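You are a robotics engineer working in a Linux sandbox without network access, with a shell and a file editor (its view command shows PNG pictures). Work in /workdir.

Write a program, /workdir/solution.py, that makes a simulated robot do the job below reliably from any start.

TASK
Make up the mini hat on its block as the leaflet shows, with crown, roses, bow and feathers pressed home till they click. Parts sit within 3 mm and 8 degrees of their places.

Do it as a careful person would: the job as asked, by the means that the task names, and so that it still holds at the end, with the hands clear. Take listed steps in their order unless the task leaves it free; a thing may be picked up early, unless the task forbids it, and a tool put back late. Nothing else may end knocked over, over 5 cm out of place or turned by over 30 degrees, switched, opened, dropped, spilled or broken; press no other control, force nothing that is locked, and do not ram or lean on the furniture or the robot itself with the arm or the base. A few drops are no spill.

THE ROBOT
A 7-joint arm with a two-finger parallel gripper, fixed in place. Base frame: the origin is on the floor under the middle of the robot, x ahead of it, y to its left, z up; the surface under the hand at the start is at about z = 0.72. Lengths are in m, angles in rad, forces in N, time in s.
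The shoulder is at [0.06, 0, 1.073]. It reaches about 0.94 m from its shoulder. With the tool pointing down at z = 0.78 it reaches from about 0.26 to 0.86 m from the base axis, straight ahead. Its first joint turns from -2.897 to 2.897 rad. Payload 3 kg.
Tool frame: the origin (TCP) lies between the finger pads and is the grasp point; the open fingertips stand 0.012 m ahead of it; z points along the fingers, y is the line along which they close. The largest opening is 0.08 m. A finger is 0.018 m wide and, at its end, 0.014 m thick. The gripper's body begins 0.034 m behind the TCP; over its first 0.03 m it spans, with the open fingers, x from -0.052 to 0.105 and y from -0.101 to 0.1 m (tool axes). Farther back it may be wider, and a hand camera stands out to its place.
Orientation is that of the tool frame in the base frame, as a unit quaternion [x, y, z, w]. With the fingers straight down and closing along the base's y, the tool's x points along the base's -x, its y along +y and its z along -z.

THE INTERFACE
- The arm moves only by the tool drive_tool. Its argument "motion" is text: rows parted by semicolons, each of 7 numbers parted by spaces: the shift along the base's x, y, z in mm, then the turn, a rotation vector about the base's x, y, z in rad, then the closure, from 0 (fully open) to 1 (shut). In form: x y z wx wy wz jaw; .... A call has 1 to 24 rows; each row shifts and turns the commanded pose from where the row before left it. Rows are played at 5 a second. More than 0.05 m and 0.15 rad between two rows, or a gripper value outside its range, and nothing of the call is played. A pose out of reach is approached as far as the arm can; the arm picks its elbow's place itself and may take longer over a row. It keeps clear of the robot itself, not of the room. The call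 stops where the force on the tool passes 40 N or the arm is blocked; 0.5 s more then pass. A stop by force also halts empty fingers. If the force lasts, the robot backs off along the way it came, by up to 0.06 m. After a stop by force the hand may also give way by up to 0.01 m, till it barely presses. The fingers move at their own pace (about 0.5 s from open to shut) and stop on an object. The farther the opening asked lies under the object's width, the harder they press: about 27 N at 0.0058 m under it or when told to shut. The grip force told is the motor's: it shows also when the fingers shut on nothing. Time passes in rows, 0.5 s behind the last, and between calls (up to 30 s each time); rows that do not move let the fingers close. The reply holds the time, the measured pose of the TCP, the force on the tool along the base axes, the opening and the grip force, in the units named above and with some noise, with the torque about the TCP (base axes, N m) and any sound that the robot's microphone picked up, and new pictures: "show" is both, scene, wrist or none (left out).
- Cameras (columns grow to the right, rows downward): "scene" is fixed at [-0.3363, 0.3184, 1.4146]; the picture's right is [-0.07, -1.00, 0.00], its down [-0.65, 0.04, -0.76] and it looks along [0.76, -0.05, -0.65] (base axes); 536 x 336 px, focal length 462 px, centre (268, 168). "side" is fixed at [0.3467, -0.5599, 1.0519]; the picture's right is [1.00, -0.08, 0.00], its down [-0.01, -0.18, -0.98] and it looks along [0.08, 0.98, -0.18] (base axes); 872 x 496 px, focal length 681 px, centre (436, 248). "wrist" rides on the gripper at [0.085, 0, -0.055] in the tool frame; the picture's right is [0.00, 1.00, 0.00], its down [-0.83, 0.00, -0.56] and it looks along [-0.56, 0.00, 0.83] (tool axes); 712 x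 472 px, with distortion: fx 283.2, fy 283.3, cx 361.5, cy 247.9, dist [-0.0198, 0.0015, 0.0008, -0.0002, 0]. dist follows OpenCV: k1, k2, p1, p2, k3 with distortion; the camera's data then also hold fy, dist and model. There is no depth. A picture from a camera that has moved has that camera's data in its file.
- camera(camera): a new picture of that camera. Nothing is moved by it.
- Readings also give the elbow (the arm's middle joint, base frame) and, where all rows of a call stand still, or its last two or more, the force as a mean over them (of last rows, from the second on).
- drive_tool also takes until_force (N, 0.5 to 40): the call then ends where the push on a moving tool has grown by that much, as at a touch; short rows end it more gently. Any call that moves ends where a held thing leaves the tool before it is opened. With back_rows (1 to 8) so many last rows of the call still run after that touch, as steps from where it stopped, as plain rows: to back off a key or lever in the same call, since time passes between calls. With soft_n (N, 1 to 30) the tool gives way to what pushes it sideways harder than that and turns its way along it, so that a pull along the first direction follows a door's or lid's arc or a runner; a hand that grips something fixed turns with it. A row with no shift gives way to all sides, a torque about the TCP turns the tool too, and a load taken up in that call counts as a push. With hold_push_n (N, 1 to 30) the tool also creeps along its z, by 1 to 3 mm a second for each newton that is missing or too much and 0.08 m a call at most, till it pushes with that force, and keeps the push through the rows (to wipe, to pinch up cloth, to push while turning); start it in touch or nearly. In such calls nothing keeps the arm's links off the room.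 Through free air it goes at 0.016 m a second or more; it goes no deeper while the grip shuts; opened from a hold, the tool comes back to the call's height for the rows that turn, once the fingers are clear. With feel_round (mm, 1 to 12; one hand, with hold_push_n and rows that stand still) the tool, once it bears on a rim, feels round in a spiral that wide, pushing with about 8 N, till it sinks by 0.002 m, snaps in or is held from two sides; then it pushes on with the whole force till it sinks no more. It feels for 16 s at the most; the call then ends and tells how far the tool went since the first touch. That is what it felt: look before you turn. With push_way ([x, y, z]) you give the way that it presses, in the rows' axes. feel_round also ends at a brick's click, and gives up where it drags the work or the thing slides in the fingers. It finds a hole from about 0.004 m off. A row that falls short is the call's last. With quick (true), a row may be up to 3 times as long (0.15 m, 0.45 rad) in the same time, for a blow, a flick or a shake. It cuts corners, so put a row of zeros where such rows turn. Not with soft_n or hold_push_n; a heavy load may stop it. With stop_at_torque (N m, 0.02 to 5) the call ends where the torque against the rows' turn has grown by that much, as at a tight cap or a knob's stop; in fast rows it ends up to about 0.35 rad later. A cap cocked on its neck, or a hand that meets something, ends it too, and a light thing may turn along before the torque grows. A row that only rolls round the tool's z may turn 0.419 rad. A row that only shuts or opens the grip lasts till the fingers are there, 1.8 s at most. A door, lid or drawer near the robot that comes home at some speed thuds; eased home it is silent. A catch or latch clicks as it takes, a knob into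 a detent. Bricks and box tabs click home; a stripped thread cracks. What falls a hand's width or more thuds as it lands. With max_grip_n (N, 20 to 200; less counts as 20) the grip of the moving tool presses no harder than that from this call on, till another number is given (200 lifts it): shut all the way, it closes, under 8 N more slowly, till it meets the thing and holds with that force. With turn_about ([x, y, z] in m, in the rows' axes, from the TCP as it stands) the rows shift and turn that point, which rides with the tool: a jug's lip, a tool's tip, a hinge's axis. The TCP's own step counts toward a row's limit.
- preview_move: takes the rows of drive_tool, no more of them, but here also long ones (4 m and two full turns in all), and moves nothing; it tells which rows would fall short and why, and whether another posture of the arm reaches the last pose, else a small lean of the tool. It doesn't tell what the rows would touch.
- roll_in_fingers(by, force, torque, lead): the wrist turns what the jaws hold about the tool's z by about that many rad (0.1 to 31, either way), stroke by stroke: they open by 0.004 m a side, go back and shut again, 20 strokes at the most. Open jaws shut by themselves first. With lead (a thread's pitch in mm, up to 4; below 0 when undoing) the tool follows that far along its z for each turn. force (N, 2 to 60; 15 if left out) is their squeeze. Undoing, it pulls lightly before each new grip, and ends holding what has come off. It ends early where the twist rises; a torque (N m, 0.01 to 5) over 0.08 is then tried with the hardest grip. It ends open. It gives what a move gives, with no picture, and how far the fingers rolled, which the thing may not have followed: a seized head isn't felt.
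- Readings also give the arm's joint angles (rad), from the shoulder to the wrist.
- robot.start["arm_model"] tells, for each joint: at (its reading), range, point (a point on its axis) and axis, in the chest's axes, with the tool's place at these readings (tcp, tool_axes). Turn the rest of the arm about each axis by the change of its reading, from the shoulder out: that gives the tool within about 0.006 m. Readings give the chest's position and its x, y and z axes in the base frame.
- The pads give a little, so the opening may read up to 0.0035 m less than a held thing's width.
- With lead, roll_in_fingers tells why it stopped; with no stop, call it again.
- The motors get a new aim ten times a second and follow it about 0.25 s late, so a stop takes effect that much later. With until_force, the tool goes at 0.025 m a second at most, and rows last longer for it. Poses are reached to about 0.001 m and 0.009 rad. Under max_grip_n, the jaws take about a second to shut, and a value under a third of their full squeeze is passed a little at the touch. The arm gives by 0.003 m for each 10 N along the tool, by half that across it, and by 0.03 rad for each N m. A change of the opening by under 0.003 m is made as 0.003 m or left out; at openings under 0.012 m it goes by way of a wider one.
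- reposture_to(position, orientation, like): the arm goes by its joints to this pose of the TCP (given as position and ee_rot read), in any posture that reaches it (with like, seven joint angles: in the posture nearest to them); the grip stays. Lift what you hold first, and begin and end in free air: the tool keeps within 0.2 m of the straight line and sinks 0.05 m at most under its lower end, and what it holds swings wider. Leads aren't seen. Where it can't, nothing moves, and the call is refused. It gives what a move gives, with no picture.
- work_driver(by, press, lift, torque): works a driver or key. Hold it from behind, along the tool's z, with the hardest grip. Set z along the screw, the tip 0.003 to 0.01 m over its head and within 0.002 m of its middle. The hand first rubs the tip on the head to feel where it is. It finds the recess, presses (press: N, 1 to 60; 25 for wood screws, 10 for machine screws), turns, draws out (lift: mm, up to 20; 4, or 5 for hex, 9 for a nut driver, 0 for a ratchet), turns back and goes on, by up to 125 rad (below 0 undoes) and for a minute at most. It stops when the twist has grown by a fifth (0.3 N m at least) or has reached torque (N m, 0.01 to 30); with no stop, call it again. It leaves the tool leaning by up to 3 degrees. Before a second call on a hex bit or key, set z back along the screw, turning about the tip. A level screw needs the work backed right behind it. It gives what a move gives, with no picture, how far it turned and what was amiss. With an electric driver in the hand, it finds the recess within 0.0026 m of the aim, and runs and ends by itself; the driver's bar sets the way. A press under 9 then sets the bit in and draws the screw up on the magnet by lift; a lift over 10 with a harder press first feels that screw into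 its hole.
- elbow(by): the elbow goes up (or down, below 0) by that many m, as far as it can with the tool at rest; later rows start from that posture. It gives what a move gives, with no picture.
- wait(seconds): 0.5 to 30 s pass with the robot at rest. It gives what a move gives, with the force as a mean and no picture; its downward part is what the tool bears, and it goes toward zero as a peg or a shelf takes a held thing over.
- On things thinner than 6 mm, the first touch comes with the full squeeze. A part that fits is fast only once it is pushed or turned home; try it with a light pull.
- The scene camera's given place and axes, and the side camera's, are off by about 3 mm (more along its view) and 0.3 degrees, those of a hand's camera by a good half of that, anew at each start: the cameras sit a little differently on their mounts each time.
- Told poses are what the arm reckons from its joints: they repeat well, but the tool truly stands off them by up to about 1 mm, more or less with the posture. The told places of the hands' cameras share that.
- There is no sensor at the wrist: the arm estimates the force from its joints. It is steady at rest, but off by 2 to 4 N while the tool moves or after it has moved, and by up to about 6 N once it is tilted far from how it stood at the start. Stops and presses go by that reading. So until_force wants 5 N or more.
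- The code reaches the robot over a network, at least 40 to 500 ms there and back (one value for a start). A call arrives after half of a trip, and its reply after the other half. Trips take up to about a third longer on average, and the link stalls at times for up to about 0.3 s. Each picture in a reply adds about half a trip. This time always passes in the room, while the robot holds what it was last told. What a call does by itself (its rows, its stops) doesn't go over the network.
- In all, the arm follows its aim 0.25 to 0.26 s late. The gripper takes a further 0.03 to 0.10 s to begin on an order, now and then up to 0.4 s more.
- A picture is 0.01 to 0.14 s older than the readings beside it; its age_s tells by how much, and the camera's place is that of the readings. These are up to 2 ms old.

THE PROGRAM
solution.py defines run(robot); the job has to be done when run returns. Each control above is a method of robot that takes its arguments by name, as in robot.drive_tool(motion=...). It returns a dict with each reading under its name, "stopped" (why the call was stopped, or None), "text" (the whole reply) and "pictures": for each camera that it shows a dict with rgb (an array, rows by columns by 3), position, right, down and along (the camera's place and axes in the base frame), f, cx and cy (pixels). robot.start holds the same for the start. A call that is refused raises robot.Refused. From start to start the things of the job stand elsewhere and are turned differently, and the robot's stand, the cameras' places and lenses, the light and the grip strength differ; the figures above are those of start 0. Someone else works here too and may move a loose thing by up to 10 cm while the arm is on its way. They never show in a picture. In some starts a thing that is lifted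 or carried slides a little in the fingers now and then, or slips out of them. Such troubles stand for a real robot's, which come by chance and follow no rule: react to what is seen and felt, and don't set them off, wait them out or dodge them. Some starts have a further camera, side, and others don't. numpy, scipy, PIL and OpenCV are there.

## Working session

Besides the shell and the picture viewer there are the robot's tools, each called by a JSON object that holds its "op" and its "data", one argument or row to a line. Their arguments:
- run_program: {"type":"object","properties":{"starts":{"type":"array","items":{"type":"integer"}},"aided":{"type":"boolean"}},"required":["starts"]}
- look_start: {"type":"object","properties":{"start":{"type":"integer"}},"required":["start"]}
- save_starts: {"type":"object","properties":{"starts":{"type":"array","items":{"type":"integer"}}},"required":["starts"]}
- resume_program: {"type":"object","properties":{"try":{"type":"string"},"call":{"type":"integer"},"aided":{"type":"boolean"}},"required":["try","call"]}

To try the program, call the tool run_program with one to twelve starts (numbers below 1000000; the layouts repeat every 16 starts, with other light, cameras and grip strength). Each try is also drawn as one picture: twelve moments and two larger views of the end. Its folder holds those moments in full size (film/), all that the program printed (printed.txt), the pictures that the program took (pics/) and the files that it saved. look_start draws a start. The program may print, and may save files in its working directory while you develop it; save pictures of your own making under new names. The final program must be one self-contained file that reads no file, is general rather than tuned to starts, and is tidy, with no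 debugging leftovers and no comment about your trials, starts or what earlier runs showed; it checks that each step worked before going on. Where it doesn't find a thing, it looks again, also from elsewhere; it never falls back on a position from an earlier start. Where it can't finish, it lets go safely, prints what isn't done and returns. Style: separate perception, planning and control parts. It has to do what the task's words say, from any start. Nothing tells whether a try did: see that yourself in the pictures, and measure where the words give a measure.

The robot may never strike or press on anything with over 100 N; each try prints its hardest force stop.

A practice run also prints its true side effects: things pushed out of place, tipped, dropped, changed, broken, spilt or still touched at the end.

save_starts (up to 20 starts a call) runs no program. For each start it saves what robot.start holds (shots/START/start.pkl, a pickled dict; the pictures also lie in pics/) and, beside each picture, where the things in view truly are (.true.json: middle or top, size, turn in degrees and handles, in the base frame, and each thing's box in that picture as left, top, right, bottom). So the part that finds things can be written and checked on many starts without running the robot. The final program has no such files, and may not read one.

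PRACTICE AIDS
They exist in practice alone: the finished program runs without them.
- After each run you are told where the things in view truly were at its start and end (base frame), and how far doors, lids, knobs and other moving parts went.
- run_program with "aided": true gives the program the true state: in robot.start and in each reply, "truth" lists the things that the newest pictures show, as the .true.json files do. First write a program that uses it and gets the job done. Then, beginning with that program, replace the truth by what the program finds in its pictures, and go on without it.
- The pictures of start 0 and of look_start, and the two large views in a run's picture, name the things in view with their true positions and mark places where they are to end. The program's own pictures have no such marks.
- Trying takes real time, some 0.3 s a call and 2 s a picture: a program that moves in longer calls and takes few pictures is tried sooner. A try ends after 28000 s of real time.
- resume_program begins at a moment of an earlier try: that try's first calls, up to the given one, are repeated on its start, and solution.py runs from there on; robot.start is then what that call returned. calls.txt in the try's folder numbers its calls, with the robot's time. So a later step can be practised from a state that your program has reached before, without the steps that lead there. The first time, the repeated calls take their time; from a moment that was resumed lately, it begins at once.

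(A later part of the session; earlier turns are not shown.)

```bash
cd /workdir && cat src/40_search.py
```

```text
# ======================================================================================
# Perception: finding the parts, and whatever else stands about
# ======================================================================================

CELL = 3 * MM
HUNCH, FAIR, SURE = 0.2, 0.36, 0.52     # merits of a fit: worth a look, enough where a part is expected, enough anywhere


def resting(part, rest, yaw, place, floor=TABLE_Z):
    """Pose of a part that lies on a level floor, with its first piece over the place."""
    axes = turn(UP * yaw) @ rest
    position = np.array([*place[:2], 0]) - axes @ part.pieces[0].middle
    position[2] = floor - (part.corners @ axes[2]).min()
    return pose(position, axes)


def likeness_at(views, colour, points, others=(), floor=TABLE_Z, unseen=0.0):
    """Likeness of a table of points to a colour, in the views where nothing hides them; nearer views count more."""
    total, weight = unseen, 1.0
    for view in views:
        pixels = view.project(points)
        share = sample(view.uncovered(others, floor), pixels) / np.linalg.norm(points - view.camera[:3, 3], axis=-1) ** 4
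        total, weight = total + share * view.likeness(colour, pixels), weight + share
    return (total / weight).astype(np.float32)


def response(likeness, part, frame):
    """For each cell, by how much the likeness within the part's plan exceeds that on its brightest side."""
    half = int(part.radius / CELL) + 18
    plan = np.zeros((2 * half + 1,) * 2, np.uint8)
    for piece in part.pieces:
        if piece.colour == part.pieces[0].colour:
            cells = (apply(frame, piece.corners)[:, :2] / CELL + half).round().astype(np.int32)
            cv2.fillConvexPoly(plan, cv2.convexHull(cells), 1)
    border = cv2.dilate(plan, cv2.getStructuringElement(cv2.MORPH_ELLIPSE, (11, 11))) - cv2.dilate(plan, np.ones((3, 3)))
    smear = max(np.ptp(apply(frame, part.pieces[0].corners)[:, 2]) - 0.018, MM) / 2.5
    sides = np.floor(np.arctan2(*(np.indices(plan.shape) - half)) / (60 * DEG)) % 6
    inside, *outside = (cv2.filter2D(likeness, -1, cv2.GaussianBlur(area / area.sum(), (0, 0), smear / CELL))
                        for area in [plan] + [border * (sides == side) for side in range(6)])
    return inside - 0.4 * (np.max(outside, 0) + np.mean(outside, 0))


def yaws_of(part, axes, step=15 * DEG):
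    """The turns about the vertical that tell apart the poses of a part that leans like those axes."""
    period = part.period if abs(axes[2, 2]) > np.cos(5 * DEG) else 2 * np.pi
    return np.arange(0, max(period - 1e-6, 1e-6), step)


def likely_poses(part, rest, views, others, centre, radius, floor, vacant, propped=0.0):
    """The poses at which the views show most of the part's colour in the part's shape.

    Other things that are no higher over the floor than propped are taken to lie under it.
    """
    frames = [resting(part, rest, yaw, (0, 0), floor) for yaw in yaws_of(part, rest, (6 if part is RACK else 45) * DEG)]
    ticks = np.arange(-radius - part.radius, radius + part.radius, CELL)
    height = apply(frames[0], part.pieces[0].middle)[2]
    points = np.stack(np.meshgrid(centre[0] + ticks, centre[1] + ticks, height), -1)[:, :, 0]
    likeness = likeness_at(views, part.pieces[0].colour, points, others, floor + propped)
    likeness = cv2.morphologyEx(likeness, cv2.MORPH_CLOSE, np.ones((int(0.15 * part.radius / CELL) * 2 + 1,) * 2))
    responses = np.array([response(likeness, part, frame) for frame in frames])
    best = responses.max(0)
    peaks = np.argwhere((best == cv2.dilate(best, np.ones((11, 11)))) & (best > 0.1))
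    peaks = sorted((at for at in map(tuple, peaks) if vacant(points[at])), key=lambda at: -best[at])
    return [shifted(frames[responses[:, at[0], at[1]].argmax()], points[at] * (1, 1, 0))
            for at in peaks[:6] if best[at] > 0.4 * best[peaks[0]]]


def best_views(part, frame, views, others, count=3):
    """The views that show most of the part's outline."""
    def worth(view):
        return len(outline(part, frame, view, others)[0]) / np.linalg.norm(view.camera[:3, 3] - frame[:3, 3])
    return sorted(views, key=worth, reverse=True)[:count]


def likely_turns(part, frame, views, others):
    """The pose turned about the vertical in all ways, or, if it has marks like the brim's sockets, onto their colours."""
    centre = apply(frame, part.pieces[0].middle)
    marks = [piece for piece in part.pieces if piece.colour in COLOURS and np.linalg.norm(piece.middle[:2]) > 0.04]
    turns = [upright(centre, yaw) @ pose(-centre) @ frame for yaw in yaws_of(part, frame, (2 if marks else 15) * DEG)]
    if not marks:
        return turns
    agreement = sum(likeness_at(views, mark.colour, np.array([apply(turned, mark.core()) for turned in turns]),
                                others, frame[2, 3], unseen=0.3).mean(1) for mark in marks)
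    return [turns[np.argmax(agreement)]]


def best_of(part, starts, views, others, shift):
    """The best fit from rough poses that may be off by shift mm, at any turn about the vertical."""
    def level_fit(start, seen_in, shift, about):
        about *= len(yaws_of(part, start)) > 1
        return fit(part, start, seen_in, spread(shift, shift, about_z=about), others, pivot=pivot)

    pivot, close, best = part.pieces[0].middle, min(shift, 1.5), Fit(np.eye(4))
    for start in starts:
        seen_in = best_views(part, start, views, others)
        rough = level_fit(start, seen_in, shift, 4).pose
        turned = max((level_fit(frame, seen_in, close, 7) for frame in likely_turns(part, rough, views, others)),
                     key=Fit.merit)
        for doubt in (close, max(close, shift / 2)):
            found = level_fit(turned.pose, seen_in, doubt, 3)
            found.support *= min(1, found.seen / 60)
            best = max(best, found, key=Fit.merit)
        if best.merit() > SURE + 0.15:
            break
    return best


def matched_points(left, right):
    """Points in space that two views from side by side agree on."""
    base = right.camera[:3, 3] - left.camera[:3, 3]
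    down = unit(np.cross(left.camera[:3, 2] + right.camera[:3, 2], base))
    focal, (columns, rows) = left.focal[0], np.meshgrid(np.arange(-430, 430), np.arange(-240, 240))
    rays = np.dstack([columns / focal, rows / focal, np.ones(rows.shape)]) @ [unit(base), down, np.cross(unit(base), down)]
    images, free = [], []
    for view in (left, right):
        pixels = view.project(view.camera[:3, 3] + rays).astype(np.float32)
        images.append(cv2.remap(cv2.GaussianBlur(view.rgb, (0, 0), 0.8), pixels, None, cv2.INTER_LINEAR,
                                borderMode=cv2.BORDER_REPLICATE))
        free.append(cv2.erode(sample(view.free(), pixels), np.ones((11, 11))) > 0.5)
    matcher = cv2.StereoSGBM_create(0, 160, 5, P1=600, P2=2400, disp12MaxDiff=1, uniquenessRatio=15,
                                    speckleWindowSize=60, speckleRange=1)
    disparity = matcher.compute(*images) / 16
    texture = cv2.blur(np.abs(cv2.Sobel(images[0].mean(2), -1, 1, 0)) / 8, (3, 3))
    row, column = np.nonzero((disparity > 10) & free[0] & (texture > 2))
    disparity = disparity[row, column]
    points = left.camera[:3, 3] + rays[row, column] * (focal * np.linalg.norm(base) / disparity)[:, None]
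    return points[free[1][row, np.maximum(column - disparity.round().astype(int), 0)]]


def raised_points(views):
    """Points over the table on which at least two pairs of neighbouring views agree."""
    clouds = []
    for left, right in zip(views, views[1:]):
        if left.camera[:3, 2] @ right.camera[:3, 2] > np.cos(20 * DEG):
            points = matched_points(left, right)
            clouds.append(thinned(points[abs(points[:, 2] - TABLE_Z - 0.17) < 0.158], 3 * MM))
    points = np.vstack([np.zeros((0, 3)), *clouds])
    votes = sum(cKDTree(cloud).query(points, distance_upper_bound=8 * MM)[0] < 1 for cloud in clouds)
    return points[votes >= 2]


def flattened(points):
    """The points, with those about the largest sloping plane (the leaflet) moved onto it."""
    tall, best = points[points[:, 2] > TABLE_Z + 0.05], []
    for first, second, third in np.random.default_rng(0).choice(tall, (300, 3)) if len(tall) else ():
        normal = unit(np.cross(second - first, third - first))
        if 0.3 < abs(normal[2]) < 0.9:
            best = max(best, tall[abs((tall - first) @ normal) < 4 * MM], key=len)
    if len(best) < 300:
        return points
    normal = np.linalg.svd(best - best.mean(0), full_matrices=False)[2][2]
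    level, off = unit(np.cross(normal, UP)), (points - best.mean(0)) @ normal
    low, high = np.percentile(best @ level, (1, 99))
    onto = (abs(off) < 0.025) & (points @ level > low - 0.02) & (points @ level < high + 0.02)
    points = points - np.outer(off * onto, normal)
    return points[points[:, 2] > TABLE_Z]


def clutter_of(points, known):
    """The points that belong to no known thing, smoothed, with the gaps in their surface closed."""
    points = points[cKDTree(known).query(points, distance_upper_bound=0.02)[0] > 1]
    points = points[cKDTree(points[points[:, 2] > TABLE_Z + 0.028]).query(points)[0] < 0.02]
    points = flattened(points)
    groups = cKDTree(points).query_ball_point(thinned(points, 5 * MM), 0.012)
    points = thinned(np.array([points[group].mean(0) for group in groups if len(group) >= 8]).reshape(-1, 3), 5 * MM)
    points = points[cKDTree(points).query_ball_point(points, 0.02, return_length=True) >= 6]
    cell, half = 8 * MM, 160
    heights = np.zeros((2 * half + 1,) * 2, np.float32)
    np.maximum.at(heights, tuple((points[:, :2] / cell).round().astype(int).clip(-half, half).T + half), points[:, 2])
    closed = cv2.morphologyEx(heights, cv2.MORPH_CLOSE, np.ones((5, 5)))
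    gaps = (closed > 0) & (heights == 0)
    return np.vstack([points, np.c_[(np.argwhere(gaps) - half) * cell, closed[gaps] - cell]])


def held_pose(part, in_hand, handle, view):
    """Pose of a held part in the tool frame; it counts as having slid or tipped only if that fits clearly better."""
    def guess(sunk, doubt, axes, handicap):
        found = fit(shown, shifted(start, -UP * sunk), [view], doubt, (), axes, handle.middle)
        return (found.merit() - handicap) * (sunk == 0 or found.merit() > 0.8 * SURE), found.pose

    # A vane that is held by its faces shows only its edge.
    shown = Part(part.name, [piece for piece in part.pieces if piece.colour != 'vane']) if handle.width < 5 * MM else part
    start, closing = view.tool @ in_hand, view.tool[:3, 1]
    level = unit(np.cross(closing, UP))
    downhill = np.c_[level, closing, np.cross(level, closing)]
    plainness = np.linalg.norm(np.cross(UP, unit(apply(start, handle.middle) - view.camera[:3, 3]))) ** 2
    guesses = [guess(0, spread(0.8, 0.4, 0.4, 0.5, 0.7, 3 if part is PIN else 1), view.tool[:3, :3], 0)]
    for sunk in np.arange(0, part.corners[:, 2].max() - handle.middle[2] + 0.014, 0.005):
        if sunk < 0.012 or max(merit for merit, _ in guesses) < SURE:
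            guesses.append(guess(sunk, spread(0.4, 0.4, 2.5 * plainness + 0.3, 0.5, 0.7, 1), downhill, 0.1))
    guesses.append(guess(0, spread(0.6, 0.4, 3 * plainness + 0.3, 2, 8, 3), downhill, 0.15))
    return inverse(view.tool) @ max(guesses, key=lambda entry: entry[0])[1]


class World:
    """Where the things are, as far as the pictures have told."""

    def __init__(self):
        self.poses = {}
        self.seated = []                    # the parts that are on the hat
        self.raised = np.zeros((0, 3))      # points over the table, of known things and others
        self.clutter = np.zeros((0, 3))
        self.on_table = []                  # points known to lie on the table
        self.hunches = {}                   # places of doubtful finds

    def others(self, part):
        return [(other, frame) for other, frame in self.poses.items() if other is not part]

    def skins(self, without=None):
        return np.vstack([np.zeros((1, 3))] + [apply(frame, part.skin) for part, frame in self.others(without)])

    def note(self, part, frame):
        """Takes a new pose over; the hat moves as a whole, and the rack with what stands in it."""
        if part in self.poses and (part in (BLOCK, RACK) or part in self.seated):
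            if part is RACK and frame[:3, 0] @ self.poses[RACK][:3, 0] < 0:
                frame = frame @ upright((0, 0, 0), np.pi)   # it looks the same both ways round
            change = frame @ inverse(self.poses[part])
            for other in [p for p in TRIMMINGS if self.in_rack(p)] if part is RACK else [BLOCK, *self.seated]:
                self.poses[other] = change @ self.poses[other]
        self.poses[part] = frame

    def holes(self):
        return apply(self.poses[RACK], np.array(RACK_HOLES) * MM) if RACK in self.poses else np.zeros((0, 3))

    def free_holes(self, part):
        return [hole for hole in self.holes() if part in TRIMMINGS
                and all(np.linalg.norm(hole - frame[:3, 3]) > 0.02 for _, frame in self.others(part))]

    def hole_at(self, frame):
        return next((hole for hole in self.holes() if near(frame, pose(hole), 6 * MM, np.inf)), None)

    def in_rack(self, part):
        return part in self.poses and self.hole_at(self.poses[part]) is not None

    def seat(self, part):
        base, seat = seat_of(part)
        return self.poses[base] @ seat

    def map_table(self, views, centre):
        """Starts afresh with the large things that lie on the table, and with whatever else stands there."""
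        self.poses = {part: self.poses[part] for part in [BLOCK, *self.seated] if self.seated}
        self.clutter, self.hunches = np.zeros((0, 3)), {}
        self.add((RACK, BLOCK, BRIM, CROWN, BAND), views, centre)
        self.on_table += [point for part, frame in self.poses.items() for point in apply(frame, part.corners)]
        self.raised = raised_points(views)
        self.clutter = clutter_of(self.raised, self.skins())

    def add_small_parts(self, views, centre):
        self.add(FEATHERS, views, centre)
        for feather in filter(self.in_rack, FEATHERS):
            # Only the feathers show which way round the rack stands.
            if self.poses[feather][:3, 0] @ self.poses[RACK][:3, 0] < 0:
                self.poses[RACK] = self.poses[RACK] @ upright((0, 0, 0), np.pi)
        self.add(TRIMMINGS, views, centre)
        self.clutter = clutter_of(self.raised, self.skins())
        self.add([PIN], views, centre)

    def add(self, parts, views, centre):
        for part in parts:
            if part not in self.poses:
                found = self.search(part, views, centre, 0.55)
                if found.merit() > FAIR:
                    self.poses[part] = found.pose
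                if HUNCH < found.merit() < SURE and not self.in_rack(part):
                    self.hunches[part] = apply(found.pose, part.middle)

    def find_hat(self, views, centre):
        """Looks for the brim on its block, with all that sits on it."""
        before = self.poses[BRIM]
        pieces = [Piece(piece.colour, apply(inverse(before) @ self.poses[part], piece.corners) / MM)
                  for part in self.seated for piece in part.pieces]
        hat = Part('hat', pieces, BRIM.rings, period=BRIM.period)
        others = [(part, frame) for part, frame in self.others(BLOCK) if part not in self.seated]
        starts = likely_poses(hat, np.eye(3), views, others, centre, 0.2, before[2, 3],
                              lambda point: np.linalg.norm(point - before[:3, 3]) < 0.15)
        found = best_of(hat, starts, views, others, 10)
        # Hidden sockets leave the turn in doubt; then the hat more likely has only been pushed aside.
        pushed = fit(hat, pose(found.pose[:3, 3], before[:3, :3]), views, spread(2, 2, about_z=4), others)
        if pushed.merit() > found.merit() - 0.08:
            found = pushed
        if found.merit() > FAIR:
            self.note(BRIM, found.pose)
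        return found.merit() > FAIR

    def find_again(self, part, views, centre):
        """Looks round centre for a part that may have been moved or have fallen; True if it is found."""
        if self.seated and part in (BLOCK, *self.seated):
            return self.find_hat(views, centre)
        if part in TRIMMINGS and RACK in self.poses and np.linalg.norm(self.poses[RACK][:3, 3] - centre) < 0.15:
            if not self.confirm(RACK, views):
                self.find_again(RACK, views, centre)
        found = self.search(part, views, centre, 0.2)
        if found.merit() < SURE and part not in (BLOCK, RACK):
            found = max(found, *self.search_fallen(part, views, centre), key=Fit.merit)
        expected = np.vstack([self.holes(), self.poses.get(part, np.eye(4))[:3, 3]])
        anywhere = (FAIR + SURE) / 2 if part in TRIMMINGS else SURE
        if found.merit() < (FAIR if np.linalg.norm(expected - found.pose[:3, 3], axis=1).min() < 0.015 else anywhere):
            if found.merit() > FAIR:
                self.hunches[part] = apply(found.pose, part.middle)
            return False
        self.note(part, found.pose)
        return True

    def search(self, part, views, centre, radius):
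        """Looks for a part as it is laid out: a trimming in the holes of the rack, anything else on the table."""
        if part in TRIMMINGS:
            return self.search_rack(part, views)
        return self.search_top(part, part.rests[0], None, views, centre, radius)

    def search_fallen(self, part, views, centre):
        """The best fits of a part that has dropped into its seat, or any way up onto the table or a larger thing."""
        if seat_of(part)[0] in (BLOCK, *self.seated) and BLOCK in self.poses:
            yield best_of(part, [self.seat(part)], views, self.others(part), 1.5)
        for under in (None, RACK, BRIM, CROWN):
            if under is None or under in self.poses and under.radius > part.radius:
                for rest in part.rests:
                    yield self.search_top(part, rest, under, views, centre, 0.2)
        if part in FEATHERS:
            for tilt, roll in product((117, 135), range(0, 360, 90)):
                yield self.search_leaning(part, turn((tilt * DEG, 0, 0)) @ turn(UP * roll * DEG), views, centre)

    def search_top(self, part, rest, under, views, centre, radius):
        """Looks round centre for a part that rests in a given way on a thing's top, or on the table."""
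        def vacant(point):
            covered = plan.query(point[:2])[0] < 5 * MM
            return covered == bool(under) and 0.26 < np.linalg.norm((point - SHOULDER)[:2]) < 0.95

        others = self.others(part)
        plan = cKDTree((apply(self.poses[under], under.skin) if under else np.vstack([self.skins(part), self.clutter]))[:, :2])
        floor = self.poses[under][2, 3] + under.pieces[0].corners[:, 2].max() if under else TABLE_Z
        starts = likely_poses(part, rest, views, others, centre, radius, floor, vacant)
        return best_of(part, starts, views, others, max(6, 160 * part.radius))

    def search_leaning(self, feather, lean, views, centre):
        """Looks round centre for a feather that leans on something, with the tip of its vane on the table."""
        others, ferrule = self.others(feather), feather.pieces[0].middle
        props, height = cKDTree(self.skins(feather)), apply(resting(feather, lean, 0, centre, 0), ferrule)[2]
        starts = likely_poses(feather, lean, views, others, centre, 0.2, TABLE_Z,
                              lambda point: props.query(point)[0] < 0.025, height + 5 * MM)
        found = best_of(feather, starts[:3], views, others, 8)
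        for _ in range(2 * (found.merit() > HUNCH)):
            found = fit(feather, found.pose, views, spread(2, 2, 2, 4, 4, 15), others, found.pose[:3, :3], ferrule)
        return found

    def search_rack(self, part, views):
        piece, others = part.pieces[0], self.others(part)
        starts = [upright(hole, yaw_of(self.poses[RACK])) for hole in self.free_holes(part)]
        starts.sort(key=lambda start: -likeness_at(views, piece.colour, apply(start, piece.core())[None]).mean())
        return best_of(part, starts[:2], views, others, 1.5)

    def sighted(self, part, start, views, shift, rise):
        """The pose of a part that should be within some mm of start; None if the views don't bear that out."""
        about = 3 * (len(yaws_of(part, start)) > 1)
        found = Fit(start)
        for wider in (1, 3):
            if found.merit() < SURE:
                doubt = spread(shift * wider, shift * wider, rise, about_z=about * wider ** 0.5)
                other = fit(part, start, views, doubt, self.others(part), pivot=part.pieces[0].middle)
                found = other if other.merit() > found.merit() + 0.05 else found
        # Close up, shade and gloss spoil the colours of small parts; plain parts have to show a clear outline.
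        support, colour = (0.39, 0.45) if part is BRIM else (0.39, 0.15) if part in (PIN, *TRIMMINGS) else (0.49, 0.3)
        return found.pose if found.support * min(1, found.seen / 25) > support and found.colour > colour else None

    def confirm(self, part, views):
        """Brings a pose up to date from close views; False if the part isn't about there."""
        # In the shallow view onto the seated crown, an error of height would pass for a large one of place.
        rise = 1.5 if part is CROWN and part in self.seated else 0.0 if part is RACK else 0.4
        found = self.sighted(part, self.poses[part], views, 2, rise)
        if found is not None:
            self.note(part, found)
        return found is not None

    def confirm_seated(self, part, views):
        """Whether a part that was let go at its seat now sits there."""
        base, seat = seat_of(part)[0], self.seat(part)
        found = self.sighted(part, shifted(self.poses[part], UP * (seat - self.poses[part])[2, 3]), views, 0.8, 3)
        off = np.full(3, np.inf) if found is None else (found - seat)[:3, 3]
        if abs(off[2]) < 3 * MM and np.linalg.norm(off) < 0.012:
            # The large parts show where the block has been pushed to.
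            pushed = off * (1, 1, 0) * (part in (BRIM, CROWN, BAND))
            self.note(base, shifted(self.poses[base], pushed))
            self.poses[part] = shifted(found, pushed - off)
            self.seated.append(part)
        return part in self.seated
```

```bash
cd /workdir && cat ed.py && cat tmp/ln4.py && cat tmp/ln5.py && ls tmp/e*.py && cat tmp/e4.py && cat src/z_trace.py && ls runs | tail -30
```

```text
def sub(name,*pairs):
    import glob
    p=glob.glob(f'/workdir/src/{name}*.py')[0]; s=open(p).read()
    for a,b in zip(pairs[::2],pairs[1::2]):
        assert s.count(a)==1,(s.count(a),a); s=s.replace(a,b)
    open(p,'w').write(s)
def between(name,a,b,new):
    import glob
    p=glob.glob(f'/workdir/src/{name}*.py')[0]; s=open(p).read()
    i=s.index(a); j=s.index(b,i) if b else len(s); open(p,'w').write(s[:i]+new+s[j:])
import sys; sys.path.insert(0,'/workdir')
from dev import *
def st(run):
    a,b,c,d,e=pickle.load(open(f'/workdir/tmp/st_{run}.pkl','rb')); w=World(); w.poses={P[n]:F for n,F in a.items()}; w.seated=[P[n] for n in b]; w.clutter=c; w.on_table=d; return w,P[e]
if __name__=='__main__':
  for run in ('057_start241','057_start243','050_start128','057_start242'):
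    w,part=st(run); T=w.poses[part]
    for lee in (0,.005,.01):
        sp=Space(w,part,(),lee); out=[]
        for goals in (hole_goals(part,w),staging_goals(part,w,[]),[(T,0)]):
            t=best_transfer(part,T,goals,sp,False); out.append(t and '%.1f h%s %s'%(t.cost,t.handle.middle*1000,desc(T@t.grip)))
        print(run,lee,out,[(desc(a),(s*1000).round()) for a,s in islice(sp.drags(part),1)])
import sys; sys.path.insert(0,'/workdir'); sys.path.insert(0,'/workdir/tmp')
from ln4 import *
ims=[]
for run in ('050_start128','057_start242'):
    w,part=st(run); T=w.poses[part]; sp=Space(w,part)
    for lee in (0,.005): t=best_transfer(part,T,[(T,0)],Space(w,part,(),lee),False); print(t and (t.cost,desc(T@t.grip)))
    tools=[t for spot in ((3,0,45),(8,0,62)) for t in fingertip_poses(apply(T,np.array(spot)*MM))]
    cl=[sp.clearances(t,hand_boxes(0)) for t in tools]; k=np.argsort([-c.min() for c in cl])[:4]
    for i in k: print(desc(tools[i]),(cl[i]*1000).round(),sp.cost(tools[i],0.),open_cost(tools[i],0.))
    im=np.full((560,560,3),255,np.uint8)
    def px(q): return (int(280-(q[1]-T[1,3])*1400),int(280-(q[0]-T[0,3])*1400))
    for q in sp.points[np.argsort(sp.points[:,2])]: h=int(np.clip((q[2]-.72)*2500,0,255)); cv2.circle(im,px(q),1,(h,0,255-h),-1)
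    for q in apply(T,part.skin): cv2.circle(im,px(q),1,(0,160,0),-1)
    ims.append(im)
sheet(ims,2)
tmp/e1.py
tmp/e2.py
tmp/e3.py
tmp/e4.py
tmp/e5.py
def run(robot):
    j=restored(robot)
    j.world.on_table+=[np.array([.273,.527,.72])+heading(a)*.08 for a in range(7)]+[np.array([.393,.62,.72]),np.array([.646,.394,.72])]
    j.attempt(j.mount,FEATHERS[1])


# ---- development trace ----
import pickle as _pk, time as _tm, json as _js
_log = open('log.txt', 'w')
def _say(*a): print(*a, file=_log, flush=True)
def _p(T): return '[%.1f %.1f %.1f y%.1f t%.1f]' % (*T[:3, 3] * 1000, yaw_of(T) / DEG, tilt_of(T) / DEG)
def _t(T):
    y, l = tool_angles(T); return '[%.1f %.1f %.1f y%.0f l%.0f]' % (*T[:3, 3] * 1000, (y - bearing(T[:3, 3])) / DEG, np.linalg.norm(l) / DEG)
_state = dict(calls=0, views=0, job=None, depth=0)
class _Robot:
    def __init__(s, r): s._r = r; s.start = r.start; s.Refused = r.Refused
    def __getattr__(s, name):
        f = getattr(s._r, name)
        def call(**k):
            _state['calls'] += 1
            try: r = f(**k)
            except s.Refused as e: _say('   REFUSED', name, str(e)[:200]); raise
            if r.get('t', 0) > _state.get('cap', 1150): raise SystemError('dev cap')
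            if name == 'preview_move':
                if 'would fall short' in r: _say('   #%d preview short: %s' % (_state['calls'], str(r['would fall short'])[:140]))
                return r
            ex = {a: b for a, b in r.items() if not a.startswith(('joints allow', 'stopped in', 'mean')) and a not in ('t', 'position', 'ee_rot', 'ft_force', 'ft_torque', 'finger_gap', 'finger_force', 'joint angles', 'elbow', 'chest position', 'chest axes', 'stopped', 'text', 'pictures', 'truth')}
            st = r.get('stopped') or ''
            _say('   #%d %.0fs' % (_state['calls'], r['t']), _t(pose(r['position'], Rotation.from_quat(r['ee_rot']).as_matrix())), 'F', r['ft_force'], 'g%.1f' % (r['finger_gap'] * 1000), 'q%.2f' % r['joint angles'][2], name if name != 'drive_tool' else '',
                 {a: b for a, b in k.items() if a not in ('motion', 'position', 'orientation', 'like')} or '', 'UF' if 'as much as was asked' in st else 'STOP ' + st[:150] if st else '', str(ex)[:250] if ex else '')
            if r.get('pictures'): _state['truth'] = r.get('truth')
            return r
        return call
_NAMES = dict(block='hat block', rack='trimmings block', brim='brim', crown='crown', band='band', pin='hatpin', bow='bow')
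def _truth(part, T):
    key = _NAMES.get(part.name, part.name.split()[-1]); c = apply(T, part.middle)
    L = [t for t in _state.get('truth') or [] if key in t['name']]
    if not L: return ''
    t = min(L, key=lambda t: np.linalg.norm(t['centre'] - c)); e = (c - t['centre']) * 1000
    return 'err(%.1f %.1f %.1f) true y%.0f t%.0f' % (*e, t['yaw'], t['tilt'])
def _wrap(cls, name, show=None):
    f = getattr(cls, name)
    def g(s, *a, **k):
        if not show: _say('>', name, *[x.name for x in a if isinstance(x, Part)])
        t0 = _tm.process_time(); r = f(s, *a, **k)
        if show: _say(' ', name, show(s, r, *a, **k), '(%.1fs)' % (_tm.process_time() - t0))
        return r
    setattr(cls, name, g)
for _n in ('survey', 'find', 'take', 'release', 'set_down', 'drag_out', 'stage', 'mount', 'line_up', 'insert', 'withdraw'): _wrap(Job, _n)
_wrap(Job, 'plan', lambda s, r, part, goals, seating: r and '%s cost %.1f h%s grip %s at %s to %s' % (part.name, r.cost, (r.handle.middle * 1000).round(), (apply(inverse(r.grip), r.handle.middle) * 1000).round(), _t(s.world.poses[part] @ r.grip), _t(r.goal @ r.grip)))
_wrap(World, 'search', lambda s, r, part, *a: '%s %s m%.2f' % (part.name, _p(r.pose), r.merit()))
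_wrap(World, 'find_again', lambda s, r, part, *a: '%s %s %s' % (part.name, r, (_p(s.poses[part]) + ' ' + _truth(part, s.poses[part])) if r else ''))
_fit, _fits = fit, []
def fit(*a, **k):
    r = _fit(*a, **k); _fits[:] = _fits[-1:] + [r]; return r
def _m(f): return 'm%.2f(s%.2f c%.2f n%d)' % (f.merit(), f.support, f.colour, f.seen)
_wrap(Job, 'find_hole', lambda s, r, *a, **k: str((r * 1000).round(1)))
_wrap(World, 'confirm', lambda s, r, part, *a: '%s %s %s %s %s' % (part.name, r, _p(_fits[-1].pose), _m(_fits[-1]), _truth(part, _fits[-1].pose)))
_wrap(World, 'confirm_seated', lambda s, r, part, *a: '%s %s %s off %s %s %s' % (part.name, r, _p(_fits[-1].pose), ((_fits[-1].pose - s.poses[seat_of(part)[0]] @ seat_of(part)[1])[:3, 3] * 1000).round(1), _m(_fits[-1]), _truth(part, _fits[-1].pose)))
_held_pose = held_pose
def held_pose(part, in_hand, handle, view):
    r = _held_pose(part, in_hand, handle, view)
    _say('  held', part.name, *['%s d%s r%s;' % (_m(f), (apply(inverse(view.tool) @ f.pose, handle.middle) - apply(in_hand, handle.middle)).round(4) * 1000, (rotvec((inverse(view.tool) @ f.pose)[:3, :3] @ in_hand[:3, :3].T) / DEG).round(1)) for f in _fits], _truth(part, view.tool @ r))
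    return r
_view = Arm.view
def _logged_view(s):
    v = _view(s); j = _state['job']; _state['views'] += 1
    d = dict(picture=s.reply['pictures']['wrist'], gap=s.gap, mount=s.lens.mount, white=s.lens.white, call=_state['calls'], truth=_state.get('truth'),
             poses={p.name: T for p, T in j.world.poses.items()}, seated=[p.name for p in j.world.seated], held=j.held and j.held.name, in_hand=j.in_hand,
             handle=j.held and [h is j.handle for h in j.held.handles].index(True))
    d['picture'] = dict(d['picture'], rgb=cv2.imencode('.png', d['picture']['rgb'])[1])
    _pk.dump(d, open('v%03d.pkl' % _state['calls'], 'wb'))
    return v
Arm.view = _logged_view
_init = Job.__init__
def _logged_init(s, robot): _init(s, robot); _state['job'] = s
Job.__init__ = _logged_init
_run = run
def run(robot):
    import builtins, traceback
    globals()['print'] = lambda *a, **k: builtins.print(*a, **k) if k else (builtins.print(*a), _say('!!', *a))
    try: _run(_Robot(robot))
    except Exception: _say(traceback.format_exc()); raise
    finally:
        j = _state['job']; _pk.dump(dict(raised=j.world.raised, clutter=j.world.clutter, poses={p.name: T for p, T in j.world.poses.items()}), open('world.pkl', 'wb'))
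        _say('END cpu %.0fs views %d calls %d' % (_tm.process_time(), _state['views'], _state['calls']))
048_start214
048_start215
048_start216
048_start217
048_start218
048_start219
049_start220
049_start221
049_start222
049_start223
049_start233
049_start236
050_start128
050_start129
050_start131
050_start135
050_start136
050_start141
051_start129
052_start141
053_start141
054_start141
055_start141
056_start221
057_start240
057_start241
057_start242
057_start243
057_start244
057_start245
```

```bash
cd /workdir && cat src/20_views.py src/30_fit.py
```

```text
# ======================================================================================
# Perception: pictures of the hand camera
# ======================================================================================

CAMERA_PITCH = np.arctan2(85, 125)
CAMERA_MOUNT = pose((0.085, 0, -0.055), turn((0, -CAMERA_PITCH, 0)) @ turn(UP * np.pi / 2))

# Hue in the plane of log(R/G) and log(B/G) with its tolerance, least and greatest saturation.
COLOURS = {
    'brown': (-42, 10, 0.25, 0.75), 'straw': (-71, 8, 0.25, 0.8), 'wood': (-61, 6, 0.3, 1.1),
    'purple': (68, 16, 0.25, 1.3), 'blue': (128, 14, 0.3, 1.8), 'green': (-125, 20, 0.25, 1.3),
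    'red': (0, 12, 0.55, 1.8), 'pink': (17, 16, 0.25, 0.62), 'yellow': (-80, 8, 0.55, 1.8),
    'brass': (-67, 7, 0.75, 2.2)}


@dataclass
class Lens:
    """What is peculiar to the hand camera: where it truly sits, and its colour cast."""
    mount: np.ndarray
    white: np.ndarray


class View:
    def __init__(self, picture, gap, lens):
        self.rgb, self.gap, self.lens = picture['rgb'], gap, lens
        axes = Rotation.from_matrix(np.array([picture[k] for k in ('right', 'down', 'along')]).T).as_matrix()
        self.tool = pose(picture['position'], axes) @ inverse(CAMERA_MOUNT)
        self.focal = np.array([picture['f'], picture.get('fy', picture['f'])])
        self.centre = np.array([picture['cx'], picture['cy']]) - 0.5
        self.distortion = picture.get('dist', np.zeros(5))
        self.image = self.rgb.astype(np.float32)
        self.maps = {}

    @property
    def camera(self):
        return self.tool @ self.lens.mount

    def project(self, points):
        """Pixels of points; those behind the camera or far out of its field go off the picture."""
        local = apply(inverse(self.camera), points)
        depth = np.maximum(local[..., 2], 1e-4)
        x, y = np.clip(local[..., 0] / depth, -2, 2), np.clip(local[..., 1] / depth, -2, 2)
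        k1, k2, p1, p2, k3 = self.distortion
        r = x * x + y * y
        gain = 1 + r * (k1 + r * (k2 + r * k3))
        bent = [x * gain + 2 * p1 * x * y + p2 * (r + 2 * x * x), y * gain + p1 * (r + 2 * y * y) + 2 * p2 * x * y]
        return np.stack(bent, -1) * self.focal + self.centre

    def pixel_rates(self, points, directions):
        """Pixels that each point moves along a direction of the picture, per m along the base axes."""
        camera = self.camera
        local = apply(inverse(camera), points)
        slope = np.sum(directions * local[:, :2], 1) / local[:, 2]
        return np.c_[directions, -slope] @ camera[:3, :3].T * (self.focal[0] / local[:, 2:])

    def free(self):
        """1 where the picture shows something else than the fingers."""
        if 'free' not in self.maps:
            mask = np.ones(self.rgb.shape[:2], np.uint8)
            for low, high in finger_boxes(self.gap):
                corners = np.array(np.meshgrid(*zip(low - MM * np.array([1, 0, 0]), high))).reshape(3, -1).T
                self.blank(mask, apply(self.tool, corners))
            mask[int(self.project(apply(self.tool, (0.032, 0, -0.034)))[1]):] = 0
            mask[:2] = mask[-2:] = mask[:, :2] = mask[:, -2:] = 0
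            self.maps['free'] = cv2.erode(mask, np.ones((3, 3))).astype(np.float32)
        return self.maps['free']

    def uncovered(self, things, floor=TABLE_Z):
        """1 where the picture shows neither the fingers nor a piece of the things that stands over the floor."""
        mask = self.free().copy()
        for corners in (apply(frame, piece.corners) for part, frame in things for piece in part.pieces):
            if corners[:, 2].max() > floor + 2 * MM:
                self.blank(mask, corners)
        return mask

    def blank(self, mask, corners):
        cv2.fillConvexPoly(mask, cv2.convexHull(self.project(corners).round().astype(np.int32)), 0)

    def likeness(self, colour, pixels):
        """How well each of a table of pixels has that colour, from 0 to 1."""
        if colour not in self.maps:
            light = np.log(cv2.GaussianBlur(self.image, (0, 0), 0.9) + 4)
            tint = light[..., ::2] - light[..., 1:2] - self.lens.white.astype(np.float32)
            saturation = np.hypot(tint[..., 0], tint[..., 1])
            if colour in COLOURS:
                hue, tolerance, least, most = COLOURS[colour]
                off = wrap(np.arctan2(tint[..., 1], tint[..., 0]) - hue * DEG) / (tolerance * DEG)
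                excess = np.log((saturation + 1e-6) / np.clip(saturation, least, most)) / 0.2
                result = np.exp(-0.5 * (off ** 4 / 2 + excess ** 2))
            else:
                result = np.exp(-0.5 * (saturation / 0.2) ** 4)
            if colour == 'pearl':
                # On the grey table it stands out by being lighter; elsewhere by having no colour.
                chequer = np.indices(result.shape).sum(0) % 2 * 255
                greys = np.where(result > 0.5, light[..., 1] * 45, chequer).astype(np.uint8)
                lighter = np.maximum(light[..., 1] - cv2.medianBlur(greys, 61) / 45 - 0.04, 0)
                result *= np.minimum((lighter + np.maximum(0.4 - cv2.blur(result, (91, 91)), 0)) / 0.2, 1)
            self.maps[colour] = (result * 255).astype(np.uint8)
        return sample(self.maps[colour], pixels) / 255


def sample(image, pixels):
    """Values of a picture at a table of pixels; 0 outside of it."""
    return cv2.remap(image, pixels.astype(np.float32), None, cv2.INTER_LINEAR)


def edge_profiles(view, pixels, normals, reach):
    """Steps along the normals through the pixels, and the change of colour per pixel at each step."""
    steps = np.arange(-reach - 2, reach + 2.01, 0.5)
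    line = pixels[:, None] + normals[:, None] * steps[:, None]
    along = normals[:, None, ::-1] * (1, -1)
    colours = sum(sample(view.image, line + along * k) for k in (-1, 0, 1)) / 3
    change = 2 * gaussian_filter1d(colours, 1.3, axis=1, order=1)
    change /= colours.mean((1, 2), keepdims=True) + 15
    clear = minimum_filter1d(sample(view.free(), line), 5, axis=1)
    return steps[4:-4], change[:, 4:-4], clear[:, 4:-4]


def nearest_edges(steps, strength, reach):
    """Place and strength of the most likely edge of each profile."""
    inner = strength[:, 1:-1]
    peaks = inner * (inner >= strength[:, :-2]) * (inner > strength[:, 2:])
    best = np.argmax(np.sqrt(peaks) * np.exp(-0.5 * (steps[1:-1] / (0.7 * reach)) ** 2), axis=1)
    rows = np.arange(len(best))
    before, peak, after = (strength[rows, best + k] for k in range(3))
    fraction = np.clip(0.5 * (before - after) / np.minimum(before - 2 * peak + after, -1e-9), -1, 1)
    return steps[best + 1] + 0.5 * fraction, peaks[rows, best]


def calibrate(picture, gap):
    """The camera's colour cast from the light fingers, and its true place from the dark pads' edges."""
    lens = Lens(CAMERA_MOUNT.copy(), np.zeros(2))
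    view = View(picture, gap, lens)
    shanks = np.array([[(11, side * (gap / 2 / MM + 16 + k), -20 - k) for k in range(-4, 5)] for side in (-1, 1)])
    light = np.log(sample(cv2.blur(view.image, (5, 5)), view.project(apply(view.tool, shanks * MM))) + 4)
    lens.white = np.median(light[..., ::2] - light[..., 1:2], axis=(0, 1)) + (0.02, 0.03)

    corners = np.array([(7.83, 3.85, 10.29), (7.83, 9.85, 10.29), (10.22, 8.74, -4.98),
                        (-6.8, 7.52, -6.65), (-6.8, 2.52, -6.65)]) * MM + (0, gap / 2, 0)
    points, outward = [], []
    for side in (-1, 1):
        chain = apply(view.tool, corners * (1, side, 1))
        for start, end in zip(chain, chain[1:]):
            points.append(start + (end - start) * np.linspace(0.2, 0.8, 10)[:, None])
            across = unit(np.diff(view.project([start, end]), axis=0))[:, ::-1] * (side, -side)
            outward.append(np.repeat(across, 10, axis=0))
    points, outward = np.vstack(points), np.vstack(outward)
    view.maps['free'] = np.ones(view.rgb.shape[:2], np.float32)
    for reach in (20, 8, 3, 2):
        steps, change, _ = edge_profiles(view, view.project(points), outward, reach)
        strength = np.maximum(change.sum(2), 0)
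        rates = -view.pixel_rates(points, outward) @ view.tool[:3, :3]
        if reach > 3:
            shift = best_guess(steps, np.sqrt(strength), rates, np.full(3, reach * 0.13 * MM))
        else:
            shift = robust_step(rates, *nearest_edges(steps, strength, reach), np.full(3, 5 * MM), np.zeros(3))
        lens.mount[:3, 3] += shift
    return lens


def best_guess(steps, evidence, rates, spread):
    """Of many random small moves, the one that brings the most outline points onto edges."""
    evidence = gaussian_filter1d(evidence, max(1.5, len(steps) / 30), axis=1)
    evidence[:, [0, -1]] = evidence.mean() / 2
    generator, best = np.random.default_rng(0), np.zeros(len(spread))
    for scale in (1, 0.4, 0.15):
        moves = np.vstack([best, best + generator.normal(size=(400, len(spread))) * spread * scale])
        index = np.clip((moves @ rates.T - steps[0]) * 2 + 0.5, 0, len(steps) - 1).astype(int)
        merit = evidence[np.arange(len(rates)), index].mean(1)
        best = moves[np.argmax(merit * (1 - 0.015 * np.sum((moves / (spread + 1e-12)) ** 2, axis=1)))]
    return best


def robust_step(rates, offsets, strength, spread, gone):
    """Least-squares move onto the edges found, held back by what is known of the pose."""
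    trust = strength / (strength + 0.04) * min(1, 60 / len(rates))
    scaled, move = rates * spread, np.zeros(len(spread))
    for width in (2, 1, 0.6, 0.6):
        weights = trust / (1 + ((scaled @ move - offsets) / width) ** 2) ** 2
        normal = (scaled.T * weights) @ scaled + np.eye(len(spread))
        move = np.linalg.solve(normal, scaled.T @ (weights * offsets) - gone / (spread + 1e-12))
    return move * spread


# ======================================================================================
# Perception: fitting a part's outline to pictures
# ======================================================================================

@dataclass
class Fit:
    pose: np.ndarray
    support: float = 0.0    # share of the outline that lies on edges
    colour: float = 0.0     # how well the colours within the outline agree
    seen: int = 0           # outline points in sight

    def merit(self):
        return self.support * np.sqrt(self.colour) * min(1, self.seen / 25)


def spread(x=0.0, y=0.0, z=0.0, about_x=0.0, about_y=0.0, about_z=0.0):
    """How far a pose may be off, from mm and degrees."""
    return np.array([x * MM, y * MM, z * MM, about_x * DEG, about_y * DEG, about_z * DEG])


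def trace(points, pixels):
    """Evenly spaced points of a closed line, and its outward normals in the picture."""
    sides = np.roll(pixels, -1, axis=0) - pixels
    ends = np.cumsum(np.linalg.norm(sides, axis=1))
    count = int(np.clip(ends[-1] / 3, 8, 90))
    at = (np.arange(count) + 0.5) * ends[-1] / count
    index = np.minimum(np.searchsorted(ends, at), len(ends) - 1)
    back = ((ends[index] - at) / np.maximum(np.linalg.norm(sides[index], axis=1), 1e-9))[:, None]
    clockwise = np.sign(np.sum(pixels[:, 0] * sides[:, 1] - pixels[:, 1] * sides[:, 0]))
    return (points[index] * back + points[(index + 1) % len(points)] * (1 - back),
            unit(sides[index, ::-1] * (1, -1)) * clockwise)


def outline(part, frame, view, others=()):
    """Visible outline of a part: points in the base frame, normals and colours ('' for rings)."""
    eye = apply(inverse(frame), view.camera[:3, 3])
    lines = []
    for piece in part.pieces:
        pixels = view.project(apply(frame, piece.corners))
        rim = cv2.convexHull(pixels.astype(np.float32), returnPoints=False)[:, 0]
        lines.append((*trace(piece.corners[rim], pixels[rim]), piece.colour))
    for ring in part.rings:
        points = circle(*ring, 96) * MM
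        if eye[2] > points[0, 2]:
            lines.append((*trace(points, view.project(apply(frame, points))), ''))
    points = apply(frame, np.vstack([line[0] for line in lines]))
    normals = np.vstack([line[1] for line in lines])
    colours = np.concatenate([[line[2]] * len(line[0]) for line in lines])

    rates = view.pixel_rates(points, normals)
    beside = points + (colours != '')[:, None] * rates / np.maximum(np.sum(rates ** 2, 1, keepdims=True), 1)
    beside = apply(inverse(frame), beside)
    front = 1 - 0.7 * MM / np.linalg.norm(beside - eye, axis=1)
    shown = sample(view.free(), view.project(points)[None])[0] > 0.99
    for piece in part.pieces:
        entry = piece.entry(eye, beside)
        shown &= (entry > front) & (np.isinf(entry) | (colours != piece.colour))
    for other, other_frame in others:
        eye, ends = apply(inverse(other_frame), view.camera[:3, 3]), apply(inverse(other_frame), points)
        if np.linalg.norm(np.cross(unit(ends - eye), other.middle - eye), axis=1).min() < other.radius + MM:
            for piece in other.pieces:
                shown &= piece.entry(eye, ends, 0.5 * MM) > front - 0.005
    return points[shown], normals[shown], colours[shown]


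def colour_profiles(view, pixels, normals, colours, steps):
    """Likeness to the outline's colour just inside and just outside of each step."""
    inside, outside = np.ones((2, len(pixels), len(steps)))
    for colour in set(colours) - {'', 'any'}:
        rows = colours == colour
        for result, offset in ((inside, -1.5), (outside, 2.5)):
            line = pixels[rows, None] + normals[rows, None] * (steps + offset)[:, None]
            result[rows] = view.likeness(colour, line)
    return inside, outside


def fit(part, start, views, doubt, others=(), axes=np.eye(3), pivot=None):
    """The pose near start at which the part's outline best matches the views.

    doubt is the spread of the shifts along and the turns about the given axes through the pivot.
    """
    pivot = part.middle if pivot is None else pivot
    frame, gone, result = start, np.zeros(6), Fit(start)
    for reach in (None, 3, 2, 1.5):
        centre = apply(frame, pivot)
        lines = [(view, *outline(part, frame, view, others)) for view in views]
        lines = [line for line in lines if len(line[1]) > 2]
        if not lines:
            return Fit(start)
        rates = []
        for view, points, normals, _ in lines:
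            shifts = view.pixel_rates(points, normals)
            rates.append(np.c_[shifts @ axes, np.cross(points - centre, shifts) @ axes])
        rates = np.vstack(rates)
        wide = reach or int(np.clip(2.5 * np.linalg.norm(rates * doubt, axis=1).mean() + 3, 4, 45))
        profiles = []
        for view, points, normals, colours in lines:
            pixels = view.project(points)
            steps, change, clear = edge_profiles(view, pixels, normals, wide)
            profiles.append([np.linalg.norm(change, axis=2) * (clear > 0.5),
                             *colour_profiles(view, pixels, normals, colours, steps)])
        strength, inside, outside = np.concatenate(profiles, axis=1)
        if reach is None:
            evidence = strength / (strength + 0.08) * (0.25 + inside * (1 - 0.6 * outside))
            move = best_guess(steps, evidence, rates, doubt)
        else:
            offsets, peaks = nearest_edges(steps, strength * (0.5 + 0.5 * inside), reach)
            move = robust_step(rates, offsets, peaks, doubt, gone)
            on_edge = np.exp(-0.5 * ((rates @ move - offsets) / 0.8) ** 2) * peaks ** 2 / (peaks ** 2 + 0.025 ** 2)
            coloured = ~np.isin(np.concatenate([line[3] for line in lines]), ('', 'any'))
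            result = Fit(start, on_edge.mean(), np.sum(inside[coloured, len(steps) // 2 - 1]) / max(coloured.sum(), 1),
                         len(rates))
        gone = gone + move
        frame = pose(centre + axes @ move[:3], turn(axes @ move[3:])) @ pose(-centre) @ frame
    result.pose = frame
    return result
```

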